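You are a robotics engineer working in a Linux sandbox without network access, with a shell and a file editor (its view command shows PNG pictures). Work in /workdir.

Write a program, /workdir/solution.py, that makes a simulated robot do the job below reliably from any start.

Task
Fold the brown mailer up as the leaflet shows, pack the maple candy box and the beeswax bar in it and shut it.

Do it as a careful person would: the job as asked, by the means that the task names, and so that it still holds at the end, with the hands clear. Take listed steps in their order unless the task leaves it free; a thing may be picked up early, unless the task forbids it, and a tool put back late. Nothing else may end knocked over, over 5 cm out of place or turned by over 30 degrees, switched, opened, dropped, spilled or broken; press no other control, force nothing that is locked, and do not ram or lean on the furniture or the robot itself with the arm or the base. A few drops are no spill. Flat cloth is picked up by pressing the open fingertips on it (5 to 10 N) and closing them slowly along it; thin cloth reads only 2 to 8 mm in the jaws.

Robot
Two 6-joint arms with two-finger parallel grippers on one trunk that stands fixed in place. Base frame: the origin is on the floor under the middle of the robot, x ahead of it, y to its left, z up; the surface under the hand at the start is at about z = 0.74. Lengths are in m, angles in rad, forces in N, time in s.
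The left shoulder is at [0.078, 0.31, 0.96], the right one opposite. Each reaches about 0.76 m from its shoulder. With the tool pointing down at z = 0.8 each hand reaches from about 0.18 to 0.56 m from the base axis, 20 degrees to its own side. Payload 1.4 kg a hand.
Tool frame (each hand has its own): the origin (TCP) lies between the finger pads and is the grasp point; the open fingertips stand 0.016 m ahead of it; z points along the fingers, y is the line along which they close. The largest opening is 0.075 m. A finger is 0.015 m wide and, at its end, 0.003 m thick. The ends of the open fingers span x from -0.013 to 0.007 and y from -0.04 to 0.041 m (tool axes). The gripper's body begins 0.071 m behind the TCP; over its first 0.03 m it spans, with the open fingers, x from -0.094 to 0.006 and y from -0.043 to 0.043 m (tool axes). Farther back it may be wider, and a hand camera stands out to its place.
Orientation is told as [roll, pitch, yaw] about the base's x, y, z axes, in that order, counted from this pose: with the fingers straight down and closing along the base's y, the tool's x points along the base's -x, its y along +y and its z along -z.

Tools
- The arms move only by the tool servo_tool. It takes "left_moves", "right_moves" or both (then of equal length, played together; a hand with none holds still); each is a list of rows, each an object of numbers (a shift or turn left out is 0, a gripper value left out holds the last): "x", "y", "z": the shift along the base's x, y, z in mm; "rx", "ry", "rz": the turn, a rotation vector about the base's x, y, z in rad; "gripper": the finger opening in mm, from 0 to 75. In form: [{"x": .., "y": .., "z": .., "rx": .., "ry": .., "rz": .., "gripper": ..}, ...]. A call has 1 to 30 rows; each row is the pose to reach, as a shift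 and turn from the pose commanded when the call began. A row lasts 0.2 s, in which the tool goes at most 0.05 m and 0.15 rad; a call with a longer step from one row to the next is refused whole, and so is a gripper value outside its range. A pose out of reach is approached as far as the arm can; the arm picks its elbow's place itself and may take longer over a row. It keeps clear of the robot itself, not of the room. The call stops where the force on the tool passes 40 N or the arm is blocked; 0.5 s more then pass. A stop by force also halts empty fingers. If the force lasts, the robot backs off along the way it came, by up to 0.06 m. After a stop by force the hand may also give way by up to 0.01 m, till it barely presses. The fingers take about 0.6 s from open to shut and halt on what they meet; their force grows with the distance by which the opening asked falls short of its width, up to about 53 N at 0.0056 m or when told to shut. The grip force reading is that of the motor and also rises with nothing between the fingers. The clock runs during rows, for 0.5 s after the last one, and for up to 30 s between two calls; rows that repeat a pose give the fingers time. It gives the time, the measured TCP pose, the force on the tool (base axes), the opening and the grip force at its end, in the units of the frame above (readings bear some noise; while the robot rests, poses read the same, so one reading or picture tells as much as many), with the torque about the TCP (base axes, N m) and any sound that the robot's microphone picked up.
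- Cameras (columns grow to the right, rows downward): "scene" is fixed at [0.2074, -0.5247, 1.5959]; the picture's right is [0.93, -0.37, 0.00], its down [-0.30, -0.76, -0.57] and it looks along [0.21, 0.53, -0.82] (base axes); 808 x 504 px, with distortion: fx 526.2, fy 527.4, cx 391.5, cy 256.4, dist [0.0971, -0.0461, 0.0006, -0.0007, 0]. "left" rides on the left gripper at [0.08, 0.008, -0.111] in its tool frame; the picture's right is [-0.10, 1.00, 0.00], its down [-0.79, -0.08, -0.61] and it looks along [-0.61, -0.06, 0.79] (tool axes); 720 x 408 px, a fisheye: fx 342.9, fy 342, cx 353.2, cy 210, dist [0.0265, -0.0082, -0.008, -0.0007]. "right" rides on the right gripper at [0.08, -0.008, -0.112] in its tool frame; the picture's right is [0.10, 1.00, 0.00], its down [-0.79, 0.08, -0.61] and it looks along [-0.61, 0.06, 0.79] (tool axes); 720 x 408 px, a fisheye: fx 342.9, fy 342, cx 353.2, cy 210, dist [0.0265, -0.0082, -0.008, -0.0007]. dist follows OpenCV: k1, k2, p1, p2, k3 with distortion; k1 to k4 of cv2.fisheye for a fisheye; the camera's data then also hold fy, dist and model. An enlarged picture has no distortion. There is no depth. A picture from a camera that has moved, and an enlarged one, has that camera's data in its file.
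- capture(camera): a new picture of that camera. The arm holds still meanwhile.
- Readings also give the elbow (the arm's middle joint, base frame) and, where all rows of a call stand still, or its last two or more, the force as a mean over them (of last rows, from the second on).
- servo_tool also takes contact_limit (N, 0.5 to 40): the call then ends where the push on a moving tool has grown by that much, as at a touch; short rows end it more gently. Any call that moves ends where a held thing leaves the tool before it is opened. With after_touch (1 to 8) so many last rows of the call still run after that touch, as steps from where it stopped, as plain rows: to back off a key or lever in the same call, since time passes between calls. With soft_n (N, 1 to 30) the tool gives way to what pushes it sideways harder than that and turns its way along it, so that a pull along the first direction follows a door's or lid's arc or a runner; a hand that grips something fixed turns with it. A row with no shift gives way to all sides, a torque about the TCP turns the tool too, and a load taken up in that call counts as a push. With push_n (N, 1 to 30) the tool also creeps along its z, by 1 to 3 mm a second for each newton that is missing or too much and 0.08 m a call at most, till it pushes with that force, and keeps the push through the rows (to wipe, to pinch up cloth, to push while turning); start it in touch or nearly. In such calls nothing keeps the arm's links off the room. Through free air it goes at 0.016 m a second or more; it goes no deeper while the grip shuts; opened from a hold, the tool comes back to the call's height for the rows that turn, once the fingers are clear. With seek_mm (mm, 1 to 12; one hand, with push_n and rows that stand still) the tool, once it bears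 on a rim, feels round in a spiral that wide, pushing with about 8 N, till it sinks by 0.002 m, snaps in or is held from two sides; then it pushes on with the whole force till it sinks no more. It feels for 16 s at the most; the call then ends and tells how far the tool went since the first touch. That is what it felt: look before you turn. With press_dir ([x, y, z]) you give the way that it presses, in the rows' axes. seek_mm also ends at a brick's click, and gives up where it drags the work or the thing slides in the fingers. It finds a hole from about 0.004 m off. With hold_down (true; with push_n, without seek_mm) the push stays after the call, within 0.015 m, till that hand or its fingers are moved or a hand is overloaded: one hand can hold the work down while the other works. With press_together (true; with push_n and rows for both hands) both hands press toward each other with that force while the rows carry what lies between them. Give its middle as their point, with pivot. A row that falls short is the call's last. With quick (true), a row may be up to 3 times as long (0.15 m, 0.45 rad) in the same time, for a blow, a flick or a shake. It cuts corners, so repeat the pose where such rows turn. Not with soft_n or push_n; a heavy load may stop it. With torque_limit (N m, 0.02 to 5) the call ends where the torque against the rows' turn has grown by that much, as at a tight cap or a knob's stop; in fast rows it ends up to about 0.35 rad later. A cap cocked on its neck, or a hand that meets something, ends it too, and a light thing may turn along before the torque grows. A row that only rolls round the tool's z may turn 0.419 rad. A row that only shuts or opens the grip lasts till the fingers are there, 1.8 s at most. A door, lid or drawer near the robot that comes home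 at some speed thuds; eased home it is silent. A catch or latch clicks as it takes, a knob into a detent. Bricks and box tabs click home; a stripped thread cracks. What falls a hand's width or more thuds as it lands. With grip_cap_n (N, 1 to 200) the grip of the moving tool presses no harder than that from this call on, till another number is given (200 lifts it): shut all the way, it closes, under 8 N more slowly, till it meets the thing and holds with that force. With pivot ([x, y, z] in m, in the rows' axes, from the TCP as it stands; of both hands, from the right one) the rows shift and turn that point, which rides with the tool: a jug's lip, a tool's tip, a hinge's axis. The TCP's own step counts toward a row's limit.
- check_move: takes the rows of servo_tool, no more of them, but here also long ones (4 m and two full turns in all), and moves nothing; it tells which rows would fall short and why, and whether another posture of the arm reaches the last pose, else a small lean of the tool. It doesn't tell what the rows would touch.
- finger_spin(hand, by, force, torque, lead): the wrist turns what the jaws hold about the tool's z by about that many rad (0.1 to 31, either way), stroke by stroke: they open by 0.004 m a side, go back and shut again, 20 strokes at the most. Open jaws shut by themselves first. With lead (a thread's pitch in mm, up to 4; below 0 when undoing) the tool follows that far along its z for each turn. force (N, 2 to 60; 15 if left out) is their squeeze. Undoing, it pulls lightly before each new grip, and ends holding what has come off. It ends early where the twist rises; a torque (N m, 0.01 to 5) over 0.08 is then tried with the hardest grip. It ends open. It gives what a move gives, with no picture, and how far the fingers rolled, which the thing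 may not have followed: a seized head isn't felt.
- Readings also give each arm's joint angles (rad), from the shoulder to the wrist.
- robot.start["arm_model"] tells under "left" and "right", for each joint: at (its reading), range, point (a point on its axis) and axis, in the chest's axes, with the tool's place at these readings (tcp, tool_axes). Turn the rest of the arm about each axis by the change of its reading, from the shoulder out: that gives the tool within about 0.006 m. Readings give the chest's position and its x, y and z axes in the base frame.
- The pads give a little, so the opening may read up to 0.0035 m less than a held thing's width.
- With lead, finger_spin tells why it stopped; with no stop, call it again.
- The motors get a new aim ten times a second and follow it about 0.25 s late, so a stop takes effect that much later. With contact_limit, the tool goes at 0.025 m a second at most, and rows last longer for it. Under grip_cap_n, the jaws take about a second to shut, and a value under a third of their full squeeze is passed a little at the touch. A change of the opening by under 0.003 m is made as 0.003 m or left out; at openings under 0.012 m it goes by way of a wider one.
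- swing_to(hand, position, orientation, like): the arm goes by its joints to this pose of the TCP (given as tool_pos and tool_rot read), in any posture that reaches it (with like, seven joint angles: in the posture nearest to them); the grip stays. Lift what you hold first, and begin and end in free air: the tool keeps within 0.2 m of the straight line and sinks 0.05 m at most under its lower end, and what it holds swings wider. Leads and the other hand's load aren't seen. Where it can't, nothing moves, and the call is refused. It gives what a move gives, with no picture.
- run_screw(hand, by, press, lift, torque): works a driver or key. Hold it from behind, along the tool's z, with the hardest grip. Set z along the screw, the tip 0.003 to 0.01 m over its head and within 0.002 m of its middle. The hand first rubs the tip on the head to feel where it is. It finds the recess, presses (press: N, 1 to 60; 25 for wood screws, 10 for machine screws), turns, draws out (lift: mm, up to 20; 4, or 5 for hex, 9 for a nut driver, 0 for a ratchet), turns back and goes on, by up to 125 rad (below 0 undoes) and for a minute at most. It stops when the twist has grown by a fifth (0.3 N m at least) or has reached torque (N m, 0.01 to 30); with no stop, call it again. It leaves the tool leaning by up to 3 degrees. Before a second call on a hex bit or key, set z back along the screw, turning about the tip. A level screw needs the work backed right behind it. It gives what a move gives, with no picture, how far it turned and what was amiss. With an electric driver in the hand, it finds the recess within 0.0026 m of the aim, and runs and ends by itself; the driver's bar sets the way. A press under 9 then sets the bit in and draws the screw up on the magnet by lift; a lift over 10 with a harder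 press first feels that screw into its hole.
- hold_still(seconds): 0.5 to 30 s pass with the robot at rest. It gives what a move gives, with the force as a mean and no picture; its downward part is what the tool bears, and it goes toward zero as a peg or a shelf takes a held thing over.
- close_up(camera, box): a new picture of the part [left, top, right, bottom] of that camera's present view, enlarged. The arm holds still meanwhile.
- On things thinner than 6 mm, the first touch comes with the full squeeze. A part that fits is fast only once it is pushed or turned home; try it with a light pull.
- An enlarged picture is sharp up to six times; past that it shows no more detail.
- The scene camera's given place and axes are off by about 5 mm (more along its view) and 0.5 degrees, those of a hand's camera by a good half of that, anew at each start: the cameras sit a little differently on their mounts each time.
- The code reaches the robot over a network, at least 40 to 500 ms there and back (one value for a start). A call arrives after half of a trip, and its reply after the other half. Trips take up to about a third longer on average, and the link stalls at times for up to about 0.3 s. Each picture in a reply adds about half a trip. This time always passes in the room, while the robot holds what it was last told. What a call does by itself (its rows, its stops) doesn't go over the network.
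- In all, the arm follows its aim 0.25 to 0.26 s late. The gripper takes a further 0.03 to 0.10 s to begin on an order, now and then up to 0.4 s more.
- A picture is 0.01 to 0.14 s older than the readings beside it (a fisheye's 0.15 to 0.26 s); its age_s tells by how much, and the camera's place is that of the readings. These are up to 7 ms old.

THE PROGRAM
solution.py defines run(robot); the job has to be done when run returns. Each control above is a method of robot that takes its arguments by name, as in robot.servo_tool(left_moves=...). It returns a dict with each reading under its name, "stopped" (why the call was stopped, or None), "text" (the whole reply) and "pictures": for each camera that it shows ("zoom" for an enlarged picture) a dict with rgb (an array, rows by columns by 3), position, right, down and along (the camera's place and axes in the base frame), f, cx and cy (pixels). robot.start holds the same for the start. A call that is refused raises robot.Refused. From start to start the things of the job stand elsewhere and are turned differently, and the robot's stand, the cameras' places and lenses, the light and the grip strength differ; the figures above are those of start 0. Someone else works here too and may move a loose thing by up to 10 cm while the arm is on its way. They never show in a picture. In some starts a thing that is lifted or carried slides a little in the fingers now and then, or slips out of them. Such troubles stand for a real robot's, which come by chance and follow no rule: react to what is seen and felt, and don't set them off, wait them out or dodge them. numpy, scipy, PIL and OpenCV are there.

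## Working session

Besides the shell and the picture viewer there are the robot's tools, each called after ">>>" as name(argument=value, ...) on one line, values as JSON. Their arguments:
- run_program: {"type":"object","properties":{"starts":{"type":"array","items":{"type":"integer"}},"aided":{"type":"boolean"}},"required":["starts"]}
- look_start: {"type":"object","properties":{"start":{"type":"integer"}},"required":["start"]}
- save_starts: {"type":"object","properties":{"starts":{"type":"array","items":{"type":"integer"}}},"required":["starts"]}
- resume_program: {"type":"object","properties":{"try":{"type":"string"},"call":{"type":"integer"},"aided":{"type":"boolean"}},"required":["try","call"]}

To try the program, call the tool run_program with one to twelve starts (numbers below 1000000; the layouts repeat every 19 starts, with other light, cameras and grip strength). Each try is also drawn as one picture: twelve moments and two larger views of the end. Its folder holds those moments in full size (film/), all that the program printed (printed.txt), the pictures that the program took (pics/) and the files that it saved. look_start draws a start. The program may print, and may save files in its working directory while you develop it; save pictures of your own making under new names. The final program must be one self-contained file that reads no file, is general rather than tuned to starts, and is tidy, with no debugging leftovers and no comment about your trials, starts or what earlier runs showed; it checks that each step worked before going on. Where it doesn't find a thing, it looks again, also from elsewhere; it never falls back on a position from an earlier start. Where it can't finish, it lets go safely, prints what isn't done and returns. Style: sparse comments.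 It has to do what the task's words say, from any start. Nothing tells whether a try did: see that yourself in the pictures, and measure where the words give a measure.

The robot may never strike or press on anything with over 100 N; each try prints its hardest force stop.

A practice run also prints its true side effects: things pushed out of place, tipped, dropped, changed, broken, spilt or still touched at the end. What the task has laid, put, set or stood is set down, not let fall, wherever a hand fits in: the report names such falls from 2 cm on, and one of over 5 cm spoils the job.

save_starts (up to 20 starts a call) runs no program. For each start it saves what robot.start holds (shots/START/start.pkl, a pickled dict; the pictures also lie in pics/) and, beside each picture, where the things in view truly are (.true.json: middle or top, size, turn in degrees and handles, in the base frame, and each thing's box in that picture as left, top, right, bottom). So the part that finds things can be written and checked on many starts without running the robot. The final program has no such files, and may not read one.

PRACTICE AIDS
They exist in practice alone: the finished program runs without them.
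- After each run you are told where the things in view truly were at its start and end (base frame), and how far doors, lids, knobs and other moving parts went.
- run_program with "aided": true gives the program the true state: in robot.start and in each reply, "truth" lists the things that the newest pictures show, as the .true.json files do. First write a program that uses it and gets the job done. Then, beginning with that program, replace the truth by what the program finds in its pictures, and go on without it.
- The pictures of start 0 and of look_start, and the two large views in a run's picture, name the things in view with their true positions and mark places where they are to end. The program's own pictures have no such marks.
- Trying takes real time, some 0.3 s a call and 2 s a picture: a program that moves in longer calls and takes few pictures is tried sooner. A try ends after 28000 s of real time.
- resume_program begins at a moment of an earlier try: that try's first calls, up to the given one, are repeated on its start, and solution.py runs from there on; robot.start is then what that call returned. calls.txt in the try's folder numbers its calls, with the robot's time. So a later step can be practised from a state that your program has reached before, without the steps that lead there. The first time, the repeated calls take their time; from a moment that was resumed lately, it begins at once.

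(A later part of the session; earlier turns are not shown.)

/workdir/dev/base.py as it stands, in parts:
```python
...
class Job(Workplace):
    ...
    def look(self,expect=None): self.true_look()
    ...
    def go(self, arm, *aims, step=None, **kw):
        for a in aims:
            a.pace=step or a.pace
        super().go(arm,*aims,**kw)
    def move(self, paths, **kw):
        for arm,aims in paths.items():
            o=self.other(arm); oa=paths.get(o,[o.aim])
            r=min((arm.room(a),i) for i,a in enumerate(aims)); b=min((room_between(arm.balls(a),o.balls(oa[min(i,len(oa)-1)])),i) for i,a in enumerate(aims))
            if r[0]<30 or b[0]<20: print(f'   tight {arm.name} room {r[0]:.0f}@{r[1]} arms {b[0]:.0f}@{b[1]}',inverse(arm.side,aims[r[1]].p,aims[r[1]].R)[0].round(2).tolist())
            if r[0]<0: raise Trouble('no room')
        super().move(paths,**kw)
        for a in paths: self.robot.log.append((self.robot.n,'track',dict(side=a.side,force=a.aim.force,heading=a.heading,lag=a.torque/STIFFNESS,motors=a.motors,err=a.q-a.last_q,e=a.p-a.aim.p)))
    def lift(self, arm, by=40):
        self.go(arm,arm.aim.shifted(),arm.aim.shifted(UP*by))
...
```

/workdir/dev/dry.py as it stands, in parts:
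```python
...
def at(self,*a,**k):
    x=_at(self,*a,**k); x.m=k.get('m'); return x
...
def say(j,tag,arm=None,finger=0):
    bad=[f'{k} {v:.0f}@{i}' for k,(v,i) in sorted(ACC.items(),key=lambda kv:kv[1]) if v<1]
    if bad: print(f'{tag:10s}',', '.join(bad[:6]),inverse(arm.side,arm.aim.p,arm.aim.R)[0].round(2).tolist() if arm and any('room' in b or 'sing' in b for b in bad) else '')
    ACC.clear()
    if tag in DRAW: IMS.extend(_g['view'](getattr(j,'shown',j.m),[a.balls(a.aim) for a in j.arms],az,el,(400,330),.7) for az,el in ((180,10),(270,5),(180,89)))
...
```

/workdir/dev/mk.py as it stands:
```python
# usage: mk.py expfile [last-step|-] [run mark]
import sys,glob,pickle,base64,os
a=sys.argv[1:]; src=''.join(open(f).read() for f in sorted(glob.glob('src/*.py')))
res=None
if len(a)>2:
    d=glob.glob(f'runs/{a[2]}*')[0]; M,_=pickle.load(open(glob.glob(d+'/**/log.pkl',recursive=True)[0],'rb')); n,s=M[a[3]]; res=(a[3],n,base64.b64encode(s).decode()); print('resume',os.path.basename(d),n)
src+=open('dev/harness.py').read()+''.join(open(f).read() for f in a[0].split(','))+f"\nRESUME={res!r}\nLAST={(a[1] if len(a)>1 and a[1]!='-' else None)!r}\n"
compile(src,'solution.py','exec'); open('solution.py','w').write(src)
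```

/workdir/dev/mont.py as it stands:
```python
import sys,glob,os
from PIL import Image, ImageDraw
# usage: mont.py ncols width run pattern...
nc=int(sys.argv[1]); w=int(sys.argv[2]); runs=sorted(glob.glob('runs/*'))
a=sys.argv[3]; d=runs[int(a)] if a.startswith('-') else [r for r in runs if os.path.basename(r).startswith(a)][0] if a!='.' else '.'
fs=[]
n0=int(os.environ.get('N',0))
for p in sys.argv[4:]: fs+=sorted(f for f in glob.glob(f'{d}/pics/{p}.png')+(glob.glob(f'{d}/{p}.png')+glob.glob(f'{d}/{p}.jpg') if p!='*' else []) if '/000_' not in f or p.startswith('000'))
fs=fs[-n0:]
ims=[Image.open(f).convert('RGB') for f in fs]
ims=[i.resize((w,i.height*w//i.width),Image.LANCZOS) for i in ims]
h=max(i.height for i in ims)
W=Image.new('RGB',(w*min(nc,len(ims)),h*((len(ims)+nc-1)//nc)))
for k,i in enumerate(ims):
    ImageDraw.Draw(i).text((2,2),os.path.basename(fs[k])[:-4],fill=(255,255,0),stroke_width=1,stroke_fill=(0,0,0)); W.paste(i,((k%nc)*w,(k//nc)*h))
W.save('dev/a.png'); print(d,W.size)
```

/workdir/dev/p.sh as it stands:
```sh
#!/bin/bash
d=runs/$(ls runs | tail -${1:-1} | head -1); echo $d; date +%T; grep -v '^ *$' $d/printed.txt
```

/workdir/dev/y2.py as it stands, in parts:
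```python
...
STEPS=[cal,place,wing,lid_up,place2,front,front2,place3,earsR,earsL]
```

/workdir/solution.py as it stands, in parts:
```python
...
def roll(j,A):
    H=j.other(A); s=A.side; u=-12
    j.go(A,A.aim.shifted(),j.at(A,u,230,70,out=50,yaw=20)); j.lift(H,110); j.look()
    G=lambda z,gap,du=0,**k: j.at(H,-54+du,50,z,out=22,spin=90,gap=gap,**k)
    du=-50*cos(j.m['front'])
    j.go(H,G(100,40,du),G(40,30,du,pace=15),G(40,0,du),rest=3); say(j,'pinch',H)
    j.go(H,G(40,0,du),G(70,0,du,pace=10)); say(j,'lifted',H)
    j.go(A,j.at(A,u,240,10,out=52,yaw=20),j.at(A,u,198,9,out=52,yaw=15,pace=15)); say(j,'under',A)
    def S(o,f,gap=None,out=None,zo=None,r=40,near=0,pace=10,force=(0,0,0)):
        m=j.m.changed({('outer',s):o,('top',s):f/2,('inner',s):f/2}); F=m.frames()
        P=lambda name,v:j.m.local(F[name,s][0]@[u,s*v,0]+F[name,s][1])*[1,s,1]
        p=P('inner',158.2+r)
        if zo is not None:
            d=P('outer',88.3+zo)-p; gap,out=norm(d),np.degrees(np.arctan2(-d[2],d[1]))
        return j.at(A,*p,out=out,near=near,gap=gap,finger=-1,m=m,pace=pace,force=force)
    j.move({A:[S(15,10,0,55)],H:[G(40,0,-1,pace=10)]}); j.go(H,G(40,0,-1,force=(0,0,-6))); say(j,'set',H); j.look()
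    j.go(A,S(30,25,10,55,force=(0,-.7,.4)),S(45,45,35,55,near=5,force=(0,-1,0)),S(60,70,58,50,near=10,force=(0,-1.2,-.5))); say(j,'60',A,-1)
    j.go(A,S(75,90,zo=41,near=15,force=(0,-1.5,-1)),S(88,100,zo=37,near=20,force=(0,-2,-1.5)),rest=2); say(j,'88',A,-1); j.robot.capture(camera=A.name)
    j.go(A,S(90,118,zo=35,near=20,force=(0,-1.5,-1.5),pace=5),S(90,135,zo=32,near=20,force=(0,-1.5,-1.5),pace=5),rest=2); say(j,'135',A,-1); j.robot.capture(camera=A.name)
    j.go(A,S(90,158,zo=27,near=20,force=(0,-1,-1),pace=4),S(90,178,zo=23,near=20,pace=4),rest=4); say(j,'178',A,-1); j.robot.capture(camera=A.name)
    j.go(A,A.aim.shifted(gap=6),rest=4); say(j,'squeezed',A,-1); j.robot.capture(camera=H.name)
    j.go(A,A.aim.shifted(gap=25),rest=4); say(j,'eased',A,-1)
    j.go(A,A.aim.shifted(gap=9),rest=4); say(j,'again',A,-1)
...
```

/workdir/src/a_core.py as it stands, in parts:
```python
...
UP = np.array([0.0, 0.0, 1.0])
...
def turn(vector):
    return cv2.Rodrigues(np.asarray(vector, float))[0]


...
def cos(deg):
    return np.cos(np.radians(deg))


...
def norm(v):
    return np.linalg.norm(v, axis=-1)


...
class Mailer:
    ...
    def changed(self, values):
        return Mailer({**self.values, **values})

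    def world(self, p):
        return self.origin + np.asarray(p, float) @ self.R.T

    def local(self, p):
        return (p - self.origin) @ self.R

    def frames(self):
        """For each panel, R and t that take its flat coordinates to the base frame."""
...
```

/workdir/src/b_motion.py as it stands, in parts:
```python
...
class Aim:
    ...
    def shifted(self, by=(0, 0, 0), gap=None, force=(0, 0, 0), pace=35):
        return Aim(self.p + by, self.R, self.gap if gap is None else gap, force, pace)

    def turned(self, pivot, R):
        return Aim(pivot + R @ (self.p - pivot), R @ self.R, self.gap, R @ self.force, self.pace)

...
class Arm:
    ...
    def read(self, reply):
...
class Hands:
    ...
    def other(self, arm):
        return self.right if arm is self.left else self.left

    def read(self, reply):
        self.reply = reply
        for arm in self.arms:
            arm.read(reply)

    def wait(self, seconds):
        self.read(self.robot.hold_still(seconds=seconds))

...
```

```bash
cd /workdir && cat > dev/y3.py <<'E'
def roll(j,A,down):
    H=j.other(A); s=A.side; u=-12
    j.go(A,j.at(A,u,240,10,out=52,yaw=20),j.at(A,u,198,9,out=52,yaw=15,pace=15)); say(j,'under',A)
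    def S(o,f,gap=None,out=None,zo=None,r=40,near=0,pace=10,force=(0,0,0)):
        t=min(f*.55,max(55,f-95)); m=j.m.changed({('outer',s):o,('top',s):t,('inner',s):f-t}); F=m.frames()
        P=lambda name,v:j.m.local(F[name,s][0]@[u,s*v,0]+F[name,s][1])*[1,s,1]
        p=P('inner',158.2+r)
        if zo is not None:
            d=P('outer',88.3+zo)-p; gap,out=norm(d),np.degrees(np.arctan2(-d[2],d[1]))
        return j.at(A,*p,out=out,near=near,gap=gap,finger=-1,m=m,pace=pace,force=force)
    j.move({A:[S(15,10,0,55)],H:down[:1]}); j.go(H,*down[1:],rest=2); say(j,'set',H); j.look({'back':92})
    j.go(A,S(30,25,10,55,force=(0,-.7,.4)),S(45,45,35,55,near=5,force=(0,-1,0)),S(60,70,58,50,near=10,force=(0,-1.2,-.5))); say(j,'60',A,-1)
    j.go(A,S(75,90,zo=41,near=15,force=(0,-1.5,-1)),S(88,100,zo=37,near=20,force=(0,-2,-1.5)),rest=2); say(j,'88',A,-1)
    j.go(A,S(90,118,zo=35,near=20,force=(0,-1.5,-1.5),pace=5),S(90,135,zo=32,near=20,force=(0,-1.5,-1.5),pace=5),rest=2); say(j,'135',A,-1)
    j.go(A,S(90,158,zo=27,near=20,force=(0,-1,-1),pace=4),S(90,178,zo=23,near=20,pace=4),rest=4); say(j,'178',A,-1); j.robot.capture(camera=A.name)
    j.go(A,A.aim.shifted(gap=3),rest=4); say(j,'squeezed',A,-1)
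    j.go(A,A.aim.shifted(gap=25),rest=4); say(j,'eased',A,-1); j.robot.capture(camera=A.name)
def rollL(j):
    A,H=j.left,j.right
    j.go(A,A.aim.shifted(),j.at(A,-12,230,70,out=50,yaw=20)); j.lift(H,90); j.look(); w0=j.m['back']
    def G(w,gap=0,d=-10,up=0,force=(0,0,0),pace=15,a=0):
        x=j.at(H,178,77+d,1.4,out=90,near=-8,gap=gap,m=j.m.changed({'back':w,('wing',H.side):a}),panel=('wing',H.side),pace=pace); x.p+=UP*up; x.force=j.m.R@force
        return x
    j.go(H,G(w0,60,75,a=10,pace=30)); j.look(); w0=j.m['back']
    j.go(H,G(w0,60,a=5),G(w0),rest=3); say(j,'pinch',H)
    j.go(H,G(w0,up=22)); say(j,'lifted',H)
    roll(j,A,[G(w0),G(w0,force=(-4,0,-8)),G(78,force=(-4,0,-12)),G(93,force=(-3.5,0,-14))])
STEPS+=[rollL]
E
python3 dev/mk.py dev/base.py,dev/x1.py,dev/y2.py,dev/y3.py - 053 earsL; python3 dev/dry.py
```

```text
resume 053_start4 129
-- rollL
pinch      r:room -27@1, r:sing -27@1, r:body/Rw -8@0, r:Rw -3@0 [0.09, 1.19, 1.1, 0.59, 0.08, -0.35]
lifted     r:room -27@0, r:sing -27@0, r:Rw -4@0 [0.09, 1.14, 1.11, 0.64, 0.08, -0.35]
set        r:room -27@0, r:sing -27@0, r:Rw -10@0, r:body/Rw -8@0, l:Li -2@0 [0.12, 0.7, 1.91, -0.18, 0.17, -0.46]
60         l:Li 1@0 
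178        l:Li -2@1, l:Lt -2@1 
squeezed   l:Lfe -3@0 
```

>>> resume_program(try="053_start4", call=129, aided=true)

```text
start 4: the program ran to its end; ended at 333 s after 9 calls; force stops 0; side effects: gift box lid is still touched; gift box right dust is still touched; gift box left side is still touched; picture: runs/054_start4/film.png
truly, at the start (base frame, m): brown mailer middle [0.419, 0.02, 0.741], turned -72.0 degrees; maple candy box middle [0.542, 0.26, 0.749], turned -105.0 degrees; brown mailer inside top [0.423, 0.021, 0.743], turned -72.0 degrees; beeswax bar middle [0.485, -0.336, 0.748], turned 107.0 degrees; brown mailer right front ear middle [0.372, -0.109, 0.741], turned to -0.0 degrees (shut 90.0, open 0.0); brown mailer front wall middle [0.338, -0.006, 0.741], turned to 0.0 degrees (shut 90.0, open 0.0); brown mailer right outer wall middle [0.455, -0.094, 0.741], turned to -0.0 degrees (shut 90.0, open 0.0); brown mailer right wall top middle [0.466, -0.128, 0.741], turned to 0.0 degrees (shut 90.0, open 0.0); brown mailer right inner wall middle [0.476, -0.16, 0.741], turned to 0.0 degrees (shut 90.0, open 0.0); brown mailer left front ear middle [0.306, 0.098, 0.741], turned to -0.0 degrees (shut 90.0, open 0.0); brown mailer right back ear middle [0.532, -0.058, 0.741], turned to 0.0 degrees (shut 90.0, open 0.0); brown mailer back wall middle [0.5, 0.046, 0.741], turned to -0.0 degrees (shut 90.0, open 0.0); brown mailer left outer wall middle [0.382, 0.134, 0.741], turned to -0.0 degrees (shut 90.0, open 0.0); brown mailer left inner wall middle [0.361, 0.2, 0.741], turned to 0.0 degrees (shut 90.0, open 0.0); brown mailer left wall top middle [0.372, 0.167, 0.741], turned to 0.0 degrees (shut 90.0, open 0.0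); brown mailer right lid wing middle [0.611, -0.024, 0.741], turned to 0.0 degrees (shut 90.0, open 0.0)
truly, at the end (base frame, m): brown mailer middle [0.286, -0.015, 0.78], turned -88.0 degrees; maple candy box middle [0.542, 0.26, 0.749], turned -105.0 degrees; brown mailer inside top [0.29, -0.015, 0.778], turned -88.0 degrees; brown mailer right lid wing middle [0.415, -0.111, 0.807], turned to 11.5 degrees (shut 90.0, open 0.0); brown mailer left wall top middle [0.328, 0.087, 0.825], turned to 1.7 degrees (shut 90.0, open 0.0); brown mailer left outer wall middle [0.305, 0.08, 0.801], turned to 79.5 degrees (shut 90.0, open 0.0); brown mailer left front ear middle [0.28, 0.072, 0.831], turned to 86.0 degrees (shut 90.0, open 0.0); brown mailer left inner wall middle [0.351, 0.093, 0.85], turned to 1.4 degrees (shut 90.0, open 0.0); brown mailer left back ear middle [0.345, 0.074, 0.772], turned to 83.4 degrees (shut 90.0, open 0.0); brown mailer right back ear middle [0.351, -0.103, 0.775], turned to 78.6 degrees (shut 90.0, open 0.0); brown mailer lid middle [0.416, -0.011, 0.802], turned to 39.5 degrees (shut 90.0, open 0.0); brown mailer tuck flap middle [0.462, -0.008, 0.868], turned to 0.0 degrees (shut 90.0, open 0.0); brown mailer left lid wing middle [0.413, 0.089, 0.801], turned to 0.1 degrees (shut 90.0, open 0.0); brown mailer back wall middle [0.356, -0.014, 0.751], turned to 58.9 degrees (shut 90.0, open 0.0); brown mailer right front ear middle [0.285, -0.101, 0.834], turned to 85.0 degrees (shut 90.0, open 0.0); brown mailer front wall middle [0.262, -0.015, 0.844], turned to 74.6 degrees (shut 90.0, open 0.0)
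truly, parts that move: brown mailer right front ear turns from 90 (shut) to 0 (open) degrees: -0 at the start, -6.2 to 144.6 on the way, 85 at the end; brown mailer front wall turns from 90 (shut) to 0 (open) degrees: 0 at the start, 0 to 90 on the way, 74.6 at the end; brown mailer right outer wall turns from 90 (shut) to 0 (open) degrees: -0 at the start, -0 to 0.6 on the way, 0.6 at the end; brown mailer right wall top turns from 90 (shut) to 0 (open) degrees: 0 at the start, -0.3 to 0 on the way, -0.2 at the end; brown mailer right inner wall turns from 90 (shut) to 0 (open) degrees: 0 at the start, 0 to 0.4 on the way, 0.4 at the end; brown mailer left front ear turns from 90 (shut) to 0 (open) degrees: -0 at the start, -6.2 to 145.4 on the way, 86 at the end; brown mailer right back ear turns from 90 (shut) to 0 (open) degrees: 0 at the start, -7.4 to 134.4 on the way, 78.6 at the end; brown mailer back wall turns from 90 (shut) to 0 (open) degrees: -0 at the start, -0 to 85.3 on the way, 58.9 at the end
```

```bash
cd /workdir && dev/p.sh; N=2 python3 dev/mont.py 2 600 -1 '*'
```

```text
runs/054_start4
11:38:41
   tight right room 3@1 arms 323@0 [0.09, 1.19, 1.1, 0.6, 0.08, -0.35]
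133   322s pinch      r [136.1  65.2  91. ] e[ 0.3 -1.8  0.4] F[-2.3 -0.4  2. ] g2 | 384,4,1,-2d,t1 front=75? back=61 lid=-26 Lfe=86 Lbe=81 Rfe=85? Rbe=79 Rw=2
   tight right room 3@0 arms 332@0 [0.09, 1.14, 1.11, 0.64, 0.08, -0.35]
134   324s lifted     r [133.6  65.9 111.2] e[-2.2 -1.1 -1.4] F[-0.3 -0.9 -1.5] g2 | 384,1,16,-2d,t3 front=74? lid=-29
135   325s under      l [-10.6 203.8   1.8] e[ 1.4  5.8 -7.2] F[0.2 3.3 0.4] g0 | 386,-10,16,-2d,t2 
   tight right room 3@0 arms 300@0 [0.09, 1.19, 1.1, 0.6, 0.08, -0.35]
   tight right room 3@0 arms 283@2 [0.09, 1.19, 1.1, 0.6, 0.08, -0.35]
137   329s set        r [44.5 79.4 71.8] e[-29.1  12.4 -49. ] F[2.1 2.  1.5] g2 | 316,-8,59,-2d,t77 front=122? back=85 lid=46 Lo=19 Lt=7 Li=7 Rw=5
   tight left room 0@2 arms 210@2 [-0.21, 0.32, 2.48, -0.1, 2.37, -0.43]
138   333s 60         l [-16.7  95.2  94.4] e[-4.6  1.1  0. ] F[ 1.   2.4 -1.1] g58 | 286,-15,38,2d,t43 front=108? back=58 lid=40 Lbe=83 Lo=80 Lt=2 Li=1 Rw=12
   tight left room -16@1 arms 167@1 [-0.58, 0.24, 2.49, -0.17, 1.8, -0.7]
^^^^^^^^^^^^^^^^^^^^^^^^^^^^^^^^^^^^^^^^^^^^^^^^^^^^^^^^^^^^^^^^^^^^^^^^^^^
  File "solution.py", line 790, in roll
    j.go(A,S(75,90,zo=41,near=15,force=(0,-1.5,-1)),S(88,100,zo=37,near=20,force=(0,-2,-1.5)),rest=2); say(j,'88',A,-1)
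    ~~~~^^^^^^^^^^^^^^^^^^^^^^^^^^^^^^^^^^^^^^^^^^^^^^^^^^^^^^^^^^^^^^^^^^^^^^^^^^^^^^^^^^^^^^^^^^^^^
  File "solution.py", line 652, in go
    super().go(arm,*aims,**kw)
    ~~~~~~~~~~^^^^^^^^^^^^^^^^
  File "solution.py", line 325, in go
    self.move({arm: aims}, **options)
    ~~~~~~~~~^^^^^^^^^^^^^^^^^^^^^^^^
  File "solution.py", line 658, in move
    if r[0]<0: raise Trouble('no room')
               ^^^^^^^^^^^^^^^^^^^^^^^^
<run_path>.Trouble: no room
138   333s failed     | 286,-15,38,2d,t43 
real 45Traceback (most recent call last):
  File "/workdir/dev/mont.py", line 12, in <module>
    h=max(i.height for i in ims)
ValueError: max() iterable argument is empty
```

```bash
cd /workdir && cat > dev/y4.py <<'E'
def y1(j):
    A,H=j.left,j.right
    j.go(A,j.at(A,-12,92,38,out=5,near=20,gap=30,finger=1,force=(0,0,-4)),rest=2); say(j,'eased',A,-1)
    j.go(H,H.aim.shifted(),H.aim.shifted(gap=50),H.aim.shifted(UP*70,gap=50)); say(j,'let go',H)
    j.wait(5); say(j,'later',H); j.look(); w0=j.m['back']; ear='back ear',H.side
    def G(w,gap=0,back=0,force=(0,0,0),e=88):
        x=j.at(H,54+28,85+38,1.4,out=90,near=-52,gap=gap,m=j.m.changed({'back':w,ear:e}),panel=ear,pace=12); x.p-=x.R[:,2]*back; x.force=j.m.R@force
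        return x
    e=j.m[ear]
    j.go(H,G(w0,45,60,e=e),G(w0,40,e=e),G(w0),rest=3); say(j,'pinch',H)
    j.go(H,G(80,force=(0,0,-2)),G(93,force=(0,0,-5)),rest=3); say(j,'righted',H)
    j.go(H,G(93,force=(0,0,-10)),rest=3); say(j,'pressed',H); j.look()
    j.go(A,j.at(A,-12,90,30,out=2,near=20,gap=20,finger=1,pace=5),j.at(A,-12,85,25,near=20,gap=9,pace=3),rest=4); say(j,'9',A,-1)
    j.go(A,A.aim.shifted(gap=3),rest=4); say(j,'squeezed',A,-1); j.robot.capture(camera=A.name)
    j.go(A,A.aim.shifted(gap=25),rest=4); say(j,'eased',A,-1); j.robot.capture(camera=A.name)
STEPS+=[y1]
E
python3 dev/mk.py dev/base.py,dev/x1.py,dev/y2.py,dev/y3.py,dev/y4.py - 053 rollL; python3 dev/dry.py
```

```text
resume 053_start4 147
-- y1
let go     r:front -2@0 
pinch      r:Rbe -1@2 
righted    r:Rfe -4@1, r:Rbe -1@0 
pressed    r:Rfe -4@0, r:Rbe -1@0 
9          l:Li -5@1, l:Lt -1@1, l:Lo -1@1 
squeezed   l:Li -7@0, l:Lt -4@0, l:Lo -4@0, l:Lfe -0@0 
eased      l:Li 1@0 
```

```bash
cd /workdir && sed -i 's/54+28,85+38/54+30,85+27/' dev/y4.py && python3 dev/mk.py dev/base.py,dev/x1.py,dev/y2.py,dev/y3.py,dev/y4.py - 053 rollL
```

```text
resume 053_start4 147
```

>>> resume_program(try="053_start4", call=147, aided=true)

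```text
start 4: the program ran to its end; ended at 367 s after 11 calls; force stops 0; side effects: gift box right back ear is still touched; gift box left side is still touched; gift box left inner is still touched; picture: runs/055_start4/film.png
truly, at the start (base frame, m): brown mailer middle [0.419, 0.02, 0.741], turned -72.0 degrees; maple candy box middle [0.542, 0.26, 0.749], turned -105.0 degrees; brown mailer inside top [0.423, 0.021, 0.743], turned -72.0 degrees; beeswax bar middle [0.485, -0.336, 0.748], turned 107.0 degrees; brown mailer right front ear middle [0.372, -0.109, 0.741], turned to -0.0 degrees (shut 90.0, open 0.0); brown mailer front wall middle [0.338, -0.006, 0.741], turned to 0.0 degrees (shut 90.0, open 0.0); brown mailer right outer wall middle [0.455, -0.094, 0.741], turned to -0.0 degrees (shut 90.0, open 0.0); brown mailer right wall top middle [0.466, -0.128, 0.741], turned to 0.0 degrees (shut 90.0, open 0.0); brown mailer right inner wall middle [0.476, -0.16, 0.741], turned to 0.0 degrees (shut 90.0, open 0.0); brown mailer left front ear middle [0.306, 0.098, 0.741], turned to -0.0 degrees (shut 90.0, open 0.0); brown mailer right back ear middle [0.532, -0.058, 0.741], turned to 0.0 degrees (shut 90.0, open 0.0); brown mailer back wall middle [0.5, 0.046, 0.741], turned to -0.0 degrees (shut 90.0, open 0.0); brown mailer left outer wall middle [0.382, 0.134, 0.741], turned to -0.0 degrees (shut 90.0, open 0.0); brown mailer left inner wall middle [0.361, 0.2, 0.741], turned to 0.0 degrees (shut 90.0, open 0.0); brown mailer left wall top middle [0.372, 0.167, 0.741], turned to 0.0 degrees (shut 90.0, open 0.0); brown mailer right lid wing middle [0.611, -0.024, 0.741], turned to 0.0 degrees (shut 90.0, open 0.0)
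truly, at the end (base frame, m): brown mailer middle [0.374, -0.001, 0.742], turned -96.0 degrees; maple candy box middle [0.542, 0.26, 0.749], turned -105.0 degrees; beeswax bar middle [0.485, -0.336, 0.748], turned 107.0 degrees; brown mailer right back ear middle [0.408, -0.092, 0.779], turned to 86.3 degrees (shut 90.0, open 0.0); brown mailer left front ear middle [0.351, 0.087, 0.773], turned to 89.4 degrees (shut 90.0, open 0.0); brown mailer left inner wall middle [0.382, 0.068, 0.783], turned to 111.8 degrees (shut 90.0, open 0.0); brown mailer left outer wall middle [0.384, 0.087, 0.773], turned to 89.3 degrees (shut 90.0, open 0.0); brown mailer left wall top middle [0.384, 0.085, 0.807], turned to 39.9 degrees (shut 90.0, open 0.0); brown mailer right front ear middle [0.332, -0.084, 0.773], turned to 84.9 degrees (shut 90.0, open 0.0); brown mailer right outer wall middle [0.36, -0.12, 0.742], turned to 0.8 degrees (shut 90.0, open 0.0); brown mailer left back ear middle [0.427, 0.079, 0.779], turned to 89.2 degrees (shut 90.0, open 0.0); brown mailer front wall middle [0.318, 0.005, 0.773], turned to 86.1 degrees (shut 90.0, open 0.0); brown mailer right wall top middle [0.356, -0.155, 0.742], turned to -0.1 degrees (shut 90.0, open 0.0); brown mailer back wall middle [0.44, -0.009, 0.771], turned to 66.8 degrees (shut 90.0, open 0.0); brown mailer right lid wing middle [0.478, -0.113, 0.837], turned to 9.3 degrees (shut 90.0, open 0.0); brown mailer right inner wall middle [0.353, -0.189, 0.743], turned to 0.5 degrees (shut 90.0, open 0.0)
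truly, parts that move: brown mailer right front ear turns from 90 (shut) to 0 (open) degrees: -0 at the start, -0 to 85 on the way, 84.9 at the end; brown mailer front wall turns from 90 (shut) to 0 (open) degrees: 0 at the start, 0 to 90.9 on the way, 86.1 at the end; brown mailer right outer wall turns from 90 (shut) to 0 (open) degrees: -0 at the start, -0 to 1.5 on the way, 0.8 at the end; brown mailer right wall top turns from 90 (shut) to 0 (open) degrees: 0 at the start, -0.3 to 0 on the way, -0.1 at the end; brown mailer right inner wall turns from 90 (shut) to 0 (open) degrees: 0 at the start, 0 to 0.5 on the way, 0.5 at the end; brown mailer left front ear turns from 90 (shut) to 0 (open) degrees: -0 at the start, -0 to 90.3 on the way, 89.4 at the end; brown mailer right back ear turns from 90 (shut) to 0 (open) degrees: 0 at the start, 0 to 88.5 on the way, 86.3 at the end; brown mailer back wall turns from 90 (shut) to 0 (open) degrees: -0 at the start, -0 to 66.8 on the way, 66.8 at the end
```

```bash
cd /workdir && dev/p.sh; N=2 python3 dev/mont.py 2 600 -1 '*'
```

```text
runs/055_start4
11:42:44
148   343s eased      l [-10.   60.3  36.7] e[ 2.  -1.9 -4. ] F[ 2.2 -2.4  0.2] g30 | 382,-4,1,-3d,t0 front=91 back=64 lid=-26? Lfe=89 Lbe=89 Lo=89 Lt=40 Li=107 Rfe=85 Rbe=79 Rw=9?
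149   346s let go     r [-41.2  39.7 118.8] e[12.2 -6.3  8.8] F[-0.5 -0.3 -1.1] g50 | 381,-3,0,-3d,t0 front=87
150   352s later      r [-47.7  46.  117.3] e[5.7 0.1 7.3] F[ 0.3  0.1 -1.1] g50 | 381,-3,0,-3d,t0 
151   357s pinch      r [39.4 85.6 39.3] e[-3.2 -0.3 -0.8] F[-1.3  1.1  0.1] g2 | 385,-4,1,-3d,t1 Rbe=88
152   359s righted    r [37.1 84.7 46.7] e[11.6 -1.2 16.7] F[ 3.  -0.7  6.4] g2 | 383,-4,6,-4d,t6 lid=-13? Lt=42 Ro=2
153   361s pressed    r [31.3 84.6 39.6] e[ 5.8 -1.3  9.7] F[2.4 1.1 8.6] g2 | 375,-2,2,-5d,t2 back=66 lid=-23?
154   363s 9          l [-16.3  71.5  32.8] e[-4.3 -4.4  7.6] F[-3.7  0.4  7. ] g18 | 374,-2,0,-6d,t0 lid=-26? Lt=46 Li=116
155   365s squeezed   l [-16.3  71.5  32.8] e[-4.3 -4.4  7.6] F[-3.5  1.9  7.6] g18 | 374,-2,1,-6d,t0 
157   367s eased      l [-14.7  64.4  34. ] e[-2.6 -7.4  8.7] F[-2.6  2.2  7.6] g26 | 374,-1,1,-6d,t0 Lt=40 Li=112 Rbe=86
158   367s MARK y1    | 374,-1,1,-6d,t0 front=86 back=67 lid=-26? Lfe=89 Lbe=89 Lo=89 Lt=40 Li=112 Rfe=85 Rbe=86 Rw=9
real 62
runs/055_start4 (1200, 340)
```

```bash
cd /workdir && python3 - <<'E'
s=open('dev/y3.py').read()
i=s.index("def rollL(j):")
s=s[:i]+'''def upright(j):
    A=j.left; j.look(); w0=j.m['back']; ear='back ear',A.side
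    def G(w,gap=0,back=0,force=(0,0,0),e=90):
        x=j.at(A,54+30,85+27,1.4,out=90,near=-52,gap=gap,m=j.m.changed({'back':w,ear:e}),panel=ear,pace=12); x.p-=x.R[:,2]*back; x.force=j.m.R@force
        return x
    e=j.m[ear]
    j.go(A,A.aim.shifted(UP*50),G(w0,45,70,e=e),G(w0,40,e=e),G(w0),rest=3); say(j,'pinch',A)
    j.go(A,G(80,force=(0,0,-2)),G(93,force=(0,0,-3)),rest=3); say(j,'righted',A)
    j.wait(10)
    j.go(A,G(90),G(90,40),G(90,40,70)); say(j,'off',A)
def rollL(j):
    A,H=j.left,j.right
    j.go(A,A.aim.shifted(),j.at(A,-12,230,70,out=50,yaw=20)); j.lift(H,110); j.look()
    G=lambda z,gap,du=0,**k: j.at(H,-54+du,50,z,out=22,spin=90,gap=gap,**k)
    du=-50*cos(j.m['front'])
    j.go(H,G(100,40,du),G(40,30,du,pace=15),G(40,0,du/2),rest=3); say(j,'pinch',H)
    j.go(H,G(40,0),G(70,0,pace=10)); say(j,'lifted',H)
    roll(j,A,[G(40,0,pace=10),G(40,0,force=(0,0,-6))])
STEPS+=[upright,rollL]
'''
open('dev/y3.py','w').write(s)
E
python3 dev/mk.py dev/base.py,dev/x1.py,dev/y2.py,dev/y3.py - 053 earsL
```

```text
resume 053_start4 129
```

>>> resume_program(try="053_start4", call=129, aided=true)

```text
start 4: the program ran to its end; ended at 361 s after 19 calls; force stops 0; side effects: gift box front is still touched; gift box left inner is still touched; picture: runs/056_start4/film.png
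truly, at the start (base frame, m): brown mailer middle [0.419, 0.02, 0.741], turned -72.0 degrees; maple candy box middle [0.542, 0.26, 0.749], turned -105.0 degrees; brown mailer inside top [0.423, 0.021, 0.743], turned -72.0 degrees; beeswax bar middle [0.485, -0.336, 0.748], turned 107.0 degrees; brown mailer right front ear middle [0.372, -0.109, 0.741], turned to -0.0 degrees (shut 90.0, open 0.0); brown mailer front wall middle [0.338, -0.006, 0.741], turned to 0.0 degrees (shut 90.0, open 0.0); brown mailer right outer wall middle [0.455, -0.094, 0.741], turned to -0.0 degrees (shut 90.0, open 0.0); brown mailer right wall top middle [0.466, -0.128, 0.741], turned to 0.0 degrees (shut 90.0, open 0.0); brown mailer right inner wall middle [0.476, -0.16, 0.741], turned to 0.0 degrees (shut 90.0, open 0.0); brown mailer left front ear middle [0.306, 0.098, 0.741], turned to -0.0 degrees (shut 90.0, open 0.0); brown mailer right back ear middle [0.532, -0.058, 0.741], turned to 0.0 degrees (shut 90.0, open 0.0); brown mailer back wall middle [0.5, 0.046, 0.741], turned to -0.0 degrees (shut 90.0, open 0.0); brown mailer left outer wall middle [0.382, 0.134, 0.741], turned to -0.0 degrees (shut 90.0, open 0.0); brown mailer left inner wall middle [0.361, 0.2, 0.741], turned to 0.0 degrees (shut 90.0, open 0.0); brown mailer left wall top middle [0.372, 0.167, 0.741], turned to 0.0 degrees (shut 90.0, open 0.0); brown mailer right lid wing middle [0.611, -0.024, 0.741], turned to 0.0 degrees (shut 90.0, open 0.0)
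truly, at the end (base frame, m): brown mailer middle [0.384, -0.002, 0.741], turned -93.0 degrees; maple candy box middle [0.542, 0.26, 0.749], turned -105.0 degrees; brown mailer inside top [0.388, -0.003, 0.743], turned -93.0 degrees; beeswax bar middle [0.485, -0.336, 0.748], turned 107.0 degrees; brown mailer left wall top middle [0.388, 0.084, 0.807], turned to 40.3 degrees (shut 90.0, open 0.0); brown mailer left inner wall middle [0.388, 0.067, 0.783], turned to 110.6 degrees (shut 90.0, open 0.0); brown mailer left front ear middle [0.358, 0.084, 0.772], turned to 89.4 degrees (shut 90.0, open 0.0); brown mailer left outer wall middle [0.389, 0.086, 0.773], turned to 89.2 degrees (shut 90.0, open 0.0); brown mailer right front ear middle [0.35, -0.088, 0.772], turned to 85.0 degrees (shut 90.0, open 0.0); brown mailer left back ear middle [0.426, 0.081, 0.776], turned to 89.2 degrees (shut 90.0, open 0.0); brown mailer front wall middle [0.331, 0.0, 0.773], turned to 90.2 degrees (shut 90.0, open 0.0); brown mailer right back ear middle [0.418, -0.094, 0.776], turned to 78.5 degrees (shut 90.0, open 0.0); brown mailer right outer wall middle [0.379, -0.122, 0.742], turned to 0.7 degrees (shut 90.0, open 0.0); brown mailer back wall middle [0.446, -0.005, 0.772], turned to 76.9 degrees (shut 90.0, open 0.0); brown mailer right wall top middle [0.377, -0.157, 0.742], turned to -0.1 degrees (shut 90.0, open 0.0); brown mailer left lid wing middle [0.49, 0.093, 0.844], turned to 0.1 degrees (shut 90.0, open 0.0)
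truly, parts that move: brown mailer right front ear turns from 90 (shut) to 0 (open) degrees: -0 at the start, -0 to 85 on the way, 85 at the end; brown mailer front wall turns from 90 (shut) to 0 (open) degrees: 0 at the start, 0 to 90.3 on the way, 90.2 at the end; brown mailer right outer wall turns from 90 (shut) to 0 (open) degrees: -0 at the start, -0.2 to 1.3 on the way, 0.7 at the end; brown mailer right wall top turns from 90 (shut) to 0 (open) degrees: 0 at the start, -0.3 to 0 on the way, -0.1 at the end; brown mailer right inner wall turns from 90 (shut) to 0 (open) degrees: 0 at the start, 0 to 0.5 on the way, 0.5 at the end; brown mailer left front ear turns from 90 (shut) to 0 (open) degrees: -0 at the start, -0 to 90.6 on the way, 89.4 at the end; brown mailer right back ear turns from 90 (shut) to 0 (open) degrees: 0 at the start, 0 to 78.7 on the way, 78.5 at the end; brown mailer back wall turns from 90 (shut) to 0 (open) degrees: -0 at the start, -0 to 92.6 on the way, 76.9 at the end
```

```bash
cd /workdir && dev/p.sh; N=2 python3 dev/mont.py 2 600 -1 '*'
```

```text
runs/056_start4
11:45:49
130   316s pinch      l [40.5 85.2 40. ] e[-5.2  0.2 -0.9] F[-3.1  1.4 -1. ] g2 | 383,1,1,-2d,t0 front=75? back=60 lid=-25? Lfe=86 Lbe=89 Rfe=85 Rbe=79 Rw=9?
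131   318s righted    l [21.6 85.1 27.1] e[-3.8  0.1 -2.8] F[ 3.8 -1.4  2. ] g2 | 383,1,1,-2d,t0 back=93
   tight left room 16@2 arms 155@0 [-0.74, 0.23, 2.24, 0.13, 1.16, -0.59]
133   332s off        l [-14.5  82.9  87.6] e[ 1.6 -2.1  1. ] F[ 2.2 -0.4 -0.3] g40 | 383,1,1,-2d,t0 back=81 Lbe=81
133   332s MARK upright | 383,1,1,-2d,t0 front=75 back=81 lid=-25? Lfe=86 Lbe=81 Rfe=85 Rbe=79 Rw=9?
   tight left room 16@0 arms 161@0 [-0.74, 0.23, 2.24, 0.13, 1.16, -0.59]
136   340s pinch      r [-60.7  49.   45.3] e[-0.1 -1.   5.3] F[-2.6  1.1  3.7] g3 | 376,6,2,-2d,t1 front=90 back=77
137   342s lifted     r [-54.   48.5  73.3] e[ 0.  -1.5  3.3] F[-1.1 -0.4 -0.6] g3 | 381,7,16,-2d,t15 front=76
138   343s under      l [-10.2 202.4   5.8] e[ 1.8  4.4 -3.2] F[-0.2  1.1  1.4] g0 | 379,-3,14,-2d,t14 Lo=2
140   346s set        r [-52.3  55.3  45. ] e[1.7 5.3 5. ] F[-1.5  1.1 12.7] g3 | 384,-2,1,-2d,t0 front=90 Lo=13 Lt=8 Li=7
141   349s 60         l [-17.3  92.   94.8] e[-5.  -2.4  0.4] F[ 2.   1.1 -1.1] g58 | 384,-2,1,-2d,t0 back=75 Lfe=89 Lbe=88 Lo=86 Lt=6 Li=5
142   352s 88         l [-14.8  44.1  69. ] e[-2.7 -1.5  4.5] F[-0.8  3.3  2.7] g52 | 384,-2,0,-2d,t0 Lbe=97 Lo=90 Lt=64 Li=27
143   353s 135        l [-12.   53.4  45.3] e[ 0.2 -0.7  4.4] F[-1.6  3.4  5.6] g36 | 384,-3,0,-3d,t0 Lbe=95 Lt=60 Li=73
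144   356s 178        l [-11.4  74.8  38.8] e[ 0.6 -2.5 13.3] F[-2.1  1.3 14.9] g14 | 384,-3,0,-3d,t0 Lbe=89 Lt=53 Li=115
146   358s squeezed   l [-11.5  77.7  38.3] e[ 0.5 -1.5 13. ] F[-2.2  0.7 13.4] g10 | 384,-3,0,-3d,t0 back=76 Li=123
147   361s eased      l [-10.7  64.3  42.1] e[ 1.6 -7.3 15.9] F[ 0.9 -1.2  0.7] g25 | 384,-2,0,-3d,t0 Lt=40 Li=111
148   361s MARK rollL | 384,-2,0,-3d,t0 front=90 back=77 lid=-26? Lfe=89 Lbe=89 Lo=89 Lt=40 Li=111 Rfe=85 Rbe=78 Rw=9?
real 118
runs/056_start4 (1200, 340)
```

```bash
cd /workdir && python3 - <<'E'
s=open('dev/y3.py').read()
i=s.index("def upright(j):")
s=s[:i]+'''def grab(j):
    A,H=j.left,j.right; j.lift(H,110); j.look(); w0=j.m['back']; ear='back ear',H.side
    def G(w,gap=0,back=0,force=(0,0,0),e=88):
        x=j.at(H,54+30,85+27,1.4,out=90,near=-52,gap=gap,m=j.m.changed({'back':w,ear:e}),panel=ear,pace=12); x.p-=x.R[:,2]*back; x.force=j.m.R@force
        return x
    e=j.m[ear]
    j.go(H,G(w0,45,60,e=e),G(w0,40,e=e),G(w0,e=e),rest=3); say(j,'pinch',H)
    j.go(H,G(80,force=(0,0,-2),e=e),G(93,force=(0,0,-5),e=e),G(93,force=(0,0,-15),e=e),rest=3); say(j,'righted',H); j.look({'back':92})
    P=lambda u,z=40,F=0:j.at(A,u,55,z,out=30,spin=90,near=5,force=(F,0,0),pace=15)
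    j.go(A,A.aim.shifted(UP*50),P(-85,100),P(-85),P(-58,F=2),rest=3); say(j,'front',A); j.wait(6)
    j.go(A,P(-85),P(-85,100),j.at(A,-12,230,70,out=50,yaw=20)); say(j,'off',A)
def rollL(j):
    A,H=j.left,j.right; a=H.aim
    j.go(H,a.turned(j.m.world([0,88*H.side,0]),turn(j.m.R[:,0]*np.radians(5)*A.side))); say(j,'lifted',H)
    roll(j,A,[a,a])
STEPS+=[grab,rollL]
'''
open('dev/y3.py','w').write(s)
E
python3 dev/mk.py dev/base.py,dev/x1.py,dev/y2.py,dev/y3.py - 053 earsL
```

```text
resume 053_start4 129
```

>>> resume_program(try="053_start4", call=129, aided=true)

```text
start 4: the program ran to its end; ended at 357 s after 18 calls; force stops 0; side effects: gift box right back ear is still touched; picture: runs/057_start4/film.png
truly, at the start (base frame, m): brown mailer middle [0.419, 0.02, 0.741], turned -72.0 degrees; maple candy box middle [0.542, 0.26, 0.749], turned -105.0 degrees; brown mailer inside top [0.423, 0.021, 0.743], turned -72.0 degrees; beeswax bar middle [0.485, -0.336, 0.748], turned 107.0 degrees; brown mailer right front ear middle [0.372, -0.109, 0.741], turned to -0.0 degrees (shut 90.0, open 0.0); brown mailer front wall middle [0.338, -0.006, 0.741], turned to 0.0 degrees (shut 90.0, open 0.0); brown mailer right outer wall middle [0.455, -0.094, 0.741], turned to -0.0 degrees (shut 90.0, open 0.0); brown mailer right wall top middle [0.466, -0.128, 0.741], turned to 0.0 degrees (shut 90.0, open 0.0); brown mailer right inner wall middle [0.476, -0.16, 0.741], turned to 0.0 degrees (shut 90.0, open 0.0); brown mailer left front ear middle [0.306, 0.098, 0.741], turned to -0.0 degrees (shut 90.0, open 0.0); brown mailer right back ear middle [0.532, -0.058, 0.741], turned to 0.0 degrees (shut 90.0, open 0.0); brown mailer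 back wall middle [0.5, 0.046, 0.741], turned to -0.0 degrees (shut 90.0, open 0.0); brown mailer left outer wall middle [0.382, 0.134, 0.741], turned to -0.0 degrees (shut 90.0, open 0.0); brown mailer left inner wall middle [0.361, 0.2, 0.741], turned to 0.0 degrees (shut 90.0, open 0.0); brown mailer left wall top middle [0.372, 0.167, 0.741], turned to 0.0 degrees (shut 90.0, open 0.0); brown mailer right lid wing middle [0.611, -0.024, 0.741], turned to 0.0 degrees (shut 90.0, open 0.0)
truly, at the end (base frame, m): brown mailer middle [0.39, 0.005, 0.742], turned -100.0 degrees; maple candy box middle [0.542, 0.26, 0.749], turned -105.0 degrees; beeswax bar middle [0.485, -0.336, 0.748], turned 107.0 degrees; brown mailer left front ear middle [0.372, 0.096, 0.774], turned to 85.5 degrees (shut 90.0, open 0.0); brown mailer right back ear middle [0.403, -0.092, 0.771], turned to 70.5 degrees (shut 90.0, open 0.0); brown mailer right outer wall middle [0.368, -0.113, 0.742], turned to 0.8 degrees (shut 90.0, open 0.0); brown mailer left back ear middle [0.434, 0.087, 0.771], turned to 80.7 degrees (shut 90.0, open 0.0); brown mailer right front ear middle [0.341, -0.075, 0.774], turned to 84.9 degrees (shut 90.0, open 0.0); brown mailer left outer wall middle [0.411, 0.123, 0.742], turned to 0.3 degrees (shut 90.0, open 0.0); brown mailer right wall top middle [0.362, -0.147, 0.742], turned to -0.0 degrees (shut 90.0, open 0.0); brown mailer left wall top middle [0.417, 0.155, 0.745], turned to 67.7 degrees (shut 90.0, open 0.0); brown mailer left inner wall middle [0.419, 0.167, 0.777], turned to 0.7 degrees (shut 90.0, open 0.0); brown mailer right lid wing middle [0.44, -0.106, 0.854], turned to 9.3 degrees (shut 90.0, open 0.0); brown mailer front wall middle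 [0.333, 0.015, 0.772], turned to 83.4 degrees (shut 90.0, open 0.0); brown mailer right inner wall middle [0.356, -0.181, 0.743], turned to 0.4 degrees (shut 90.0, open 0.0); brown mailer back wall middle [0.442, -0.004, 0.773], turned to 92.1 degrees (shut 90.0, open 0.0)
truly, parts that move: brown mailer right front ear turns from 90 (shut) to 0 (open) degrees: -0 at the start, -0 to 85 on the way, 84.9 at the end; brown mailer front wall turns from 90 (shut) to 0 (open) degrees: 0 at the start, 0 to 90.9 on the way, 83.4 at the end; brown mailer right outer wall turns from 90 (shut) to 0 (open) degrees: -0 at the start, -0 to 4.5 on the way, 0.8 at the end; brown mailer right wall top turns from 90 (shut) to 0 (open) degrees: 0 at the start, -0.3 to 0 on the way, -0 at the end; brown mailer right inner wall turns from 90 (shut) to 0 (open) degrees: 0 at the start, 0 to 0.4 on the way, 0.4 at the end; brown mailer left front ear turns from 90 (shut) to 0 (open) degrees: -0 at the start, -0 to 95.1 on the way, 85.5 at the end; brown mailer right back ear turns from 90 (shut) to 0 (open) degrees: 0 at the start, 0 to 78.7 on the way, 70.5 at the end; brown mailer back wall turns from 90 (shut) to 0 (open) degrees: -0 at the start, -0 to 92.5 on the way, 92.1 at the end
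```

```bash
cd /workdir && dev/p.sh; N=2 python3 dev/mont.py 2 600 -1 '*'
```

```text
runs/057_start4
11:48:47
131   318s pinch      r [45.7 90.8 40.6] e[-0.5  0.5 -0.1] F[-1.5  0.7  3.8] g2 | 385,0,1,-3d,t0 front=75? back=60 lid=-26? Lfe=86 Lbe=80 Rfe=85 Rbe=78 Rw=9
132   321s righted    r [16.4 90.8 29.1] e[-9.6  0.5 -0.9] F[-1.6 -0.3 13.5] g2 | 379,2,1,-5d,t0 back=92 Rbe=75
133   325s front      l [-49.3  56.2  41.7] e[8.7 1.2 1.7] F[-2.5  0.4  0.5] g0 | 384,4,1,-8d,t0 front=91 Rbe=72
135   337s off        l [-13.4 232.8  69.5] e[-1.4  2.8 -0.5] F[-0.3 -1.2  0.9] g0 | 384,4,1,-8d,t0 front=85
135   337s MARK grab  | 384,4,1,-8d,t0 front=85 back=92 lid=-25 Lfe=85? Lbe=80? Rfe=85 Rbe=72 Rw=9
136   338s lifted     r [26.  93.2 29. ] e[-8.8  1.2 -0.7] F[ 0.9 -0.3 14.9] g2 | 384,4,7,-8d,t4 Ro=4
137   340s under      l [-11.4 208.    3.7] e[ 0.6 10.  -5.3] F[-0.9  6.7 -1.9] g0 | 385,3,7,-9d,t5 
139   342s set        r [27.7 91.7 29.4] e[-7.1  2.2 -0.6] F[-5.2  3.3 21.7] g2 | 388,5,1,-10d,t0 Lo=10 Lt=13 Li=12 Rbe=70 Ro=1
140   346s 60         l [-16.9  95.8  93.2] e[-4.9  1.8 -1.2] F[ 1.1  2.  -0.1] g58 | 390,5,1,-10d,t0 Lo=8 Lt=99 Li=10
141   348s 88         l [-17.2  39.5  64.4] e[-5.  -6.  -0.3] F[ 0.6  0.4 -1.3] g52 | 389,5,1,-10d,t0 Lfe=94 Lo=0 Lt=68 Li=1
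142   350s 135        l [-16.2  47.2  39.3] e[-4.  -6.3 -2. ] F[-2.3  0.7  1. ] g37 | 390,5,1,-10d,t0 
143   352s 178        l [-11.5  78.5  24.9] e[ 0.4 -0.1 -0.4] F[-0.2  0.4  0.5] g11 | 390,5,1,-10d,t0 front=84 Lfe=86
145   354s squeezed   l [-11.4  82.9  24.6] e[ 0.6  0.8 -0.5] F[-1.4 -0.1  3.8] g4 | 390,5,0,-10d,t0 Lfe=89
146   356s eased      l [-11.8  72.7  24.4] e[ 0.1  1.  -1.5] F[-0.4  0.2  0.1] g25 | 390,5,1,-10d,t0 Lfe=86
147   356s MARK rollL | 390,5,1,-10d,t0 front=83 back=92? lid=-25? Lfe=86 Lbe=81 Lt=68 Rfe=85 Rbe=70 Rw=9
real 78
runs/057_start4 (1200, 340)
```

```bash
cd /workdir && python3 - <<'E'
s=open('dev/y3.py').read()
s=s.replace("def roll(j,A,down):","def roll(j,A,down,then=()):").replace("say(j,'60',A,-1)\n","say(j,'60',A,-1)\n    if then: j.go(H,*then,rest=2); say(j,'then',H); j.look()\n")
s=s.replace("    roll(j,A,[a,a])","    b=a.turned(j.m.world([54,0,1.4]),turn(j.m.R[:,1]*np.radians(14))); b.force=a.force\n    roll(j,A,[b,b],[a])")
open('dev/y3.py','w').write(s)
E
python3 dev/mk.py dev/base.py,dev/x1.py,dev/y2.py,dev/y3.py - 057 grab
```

```text
resume 057_start4 135
```

>>> resume_program(try="057_start4", call=135, aided=true)

```text
start 4: the program ran to its end; ended at 361 s after 15 calls; force stops 0; side effects: gift box right back ear is still touched; gift box left inner is still touched; picture: runs/058_start4/film.png
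truly, at the start (base frame, m): brown mailer middle [0.419, 0.02, 0.741], turned -72.0 degrees; maple candy box middle [0.542, 0.26, 0.749], turned -105.0 degrees; brown mailer inside top [0.423, 0.021, 0.743], turned -72.0 degrees; beeswax bar middle [0.485, -0.336, 0.748], turned 107.0 degrees; brown mailer right front ear middle [0.372, -0.109, 0.741], turned to -0.0 degrees (shut 90.0, open 0.0); brown mailer front wall middle [0.338, -0.006, 0.741], turned to 0.0 degrees (shut 90.0, open 0.0); brown mailer right outer wall middle [0.455, -0.094, 0.741], turned to -0.0 degrees (shut 90.0, open 0.0); brown mailer right wall top middle [0.466, -0.128, 0.741], turned to 0.0 degrees (shut 90.0, open 0.0); brown mailer right inner wall middle [0.476, -0.16, 0.741], turned to 0.0 degrees (shut 90.0, open 0.0); brown mailer left front ear middle [0.306, 0.098, 0.741], turned to -0.0 degrees (shut 90.0, open 0.0); brown mailer right back ear middle [0.532, -0.058, 0.741], turned to 0.0 degrees (shut 90.0, open 0.0); brown mailer back wall middle [0.5, 0.046, 0.741], turned to -0.0 degrees (shut 90.0, open 0.0); brown mailer left outer wall middle [0.382, 0.134, 0.741], turned to -0.0 degrees (shut 90.0, open 0.0); brown mailer left inner wall middle [0.361, 0.2, 0.741], turned to 0.0 degrees (shut 90.0, open 0.0); brown mailer left wall top middle [0.372, 0.167, 0.741], turned to 0.0 degrees (shut 90.0, open 0.0); brown mailer right lid wing middle [0.611, -0.024, 0.741], turned to 0.0 degrees (shut 90.0, open 0.0)
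truly, at the end (base frame, m): brown mailer middle [0.383, -0.003, 0.743], turned -92.0 degrees; maple candy box middle [0.542, 0.26, 0.749], turned -105.0 degrees; beeswax bar middle [0.485, -0.336, 0.748], turned 107.0 degrees; brown mailer right back ear middle [0.41, -0.093, 0.773], turned to 79.2 degrees (shut 90.0, open 0.0); brown mailer left inner wall middle [0.385, 0.071, 0.78], turned to 100.6 degrees (shut 90.0, open 0.0); brown mailer left front ear middle [0.353, 0.084, 0.774], turned to 89.3 degrees (shut 90.0, open 0.0); brown mailer left outer wall middle [0.386, 0.087, 0.774], turned to 88.7 degrees (shut 90.0, open 0.0); brown mailer left wall top middle [0.385, 0.084, 0.807], turned to 61.0 degrees (shut 90.0, open 0.0); brown mailer right front ear middle [0.347, -0.088, 0.775], turned to 84.9 degrees (shut 90.0, open 0.0); brown mailer right outer wall middle [0.379, -0.122, 0.743], turned to 0.0 degrees (shut 90.0, open 0.0); brown mailer right wall top middle [0.378, -0.157, 0.744], turned to -0.0 degrees (shut 90.0, open 0.0); brown mailer right lid wing middle [0.453, -0.104, 0.855], turned to 9.3 degrees (shut 90.0, open 0.0); brown mailer front wall middle [0.326, 0.0, 0.773], turned to 84.8 degrees (shut 90.0, open 0.0); brown mailer back wall middle [0.436, -0.004, 0.775], turned to 90.9 degrees (shut 90.0, open 0.0); brown mailer right inner wall middle [0.377, -0.192, 0.744], turned to 0.4 degrees (shut 90.0, open 0.0); brown mailer left lid wing middle [0.464, 0.096, 0.852], turned to 0.1 degrees (shut 90.0, open 0.0)
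truly, parts that move: brown mailer right front ear turns from 90 (shut) to 0 (open) degrees: -0 at the start, -0 to 85 on the way, 84.9 at the end; brown mailer front wall turns from 90 (shut) to 0 (open) degrees: 0 at the start, 0 to 90.9 on the way, 84.8 at the end; brown mailer right outer wall turns from 90 (shut) to 0 (open) degrees: -0 at the start, -0 to 4.6 on the way, 0 at the end; brown mailer right wall top turns from 90 (shut) to 0 (open) degrees: 0 at the start, -0.3 to 0 on the way, -0 at the end; brown mailer right inner wall turns from 90 (shut) to 0 (open) degrees: 0 at the start, 0 to 0.4 on the way, 0.4 at the end; brown mailer left front ear turns from 90 (shut) to 0 (open) degrees: -0 at the start, -0 to 90.9 on the way, 89.3 at the end; brown mailer right back ear turns from 90 (shut) to 0 (open) degrees: 0 at the start, 0 to 79.9 on the way, 79.2 at the end; brown mailer back wall turns from 90 (shut) to 0 (open) degrees: -0 at the start, -0 to 92.6 on the way, 90.9 at the end
```

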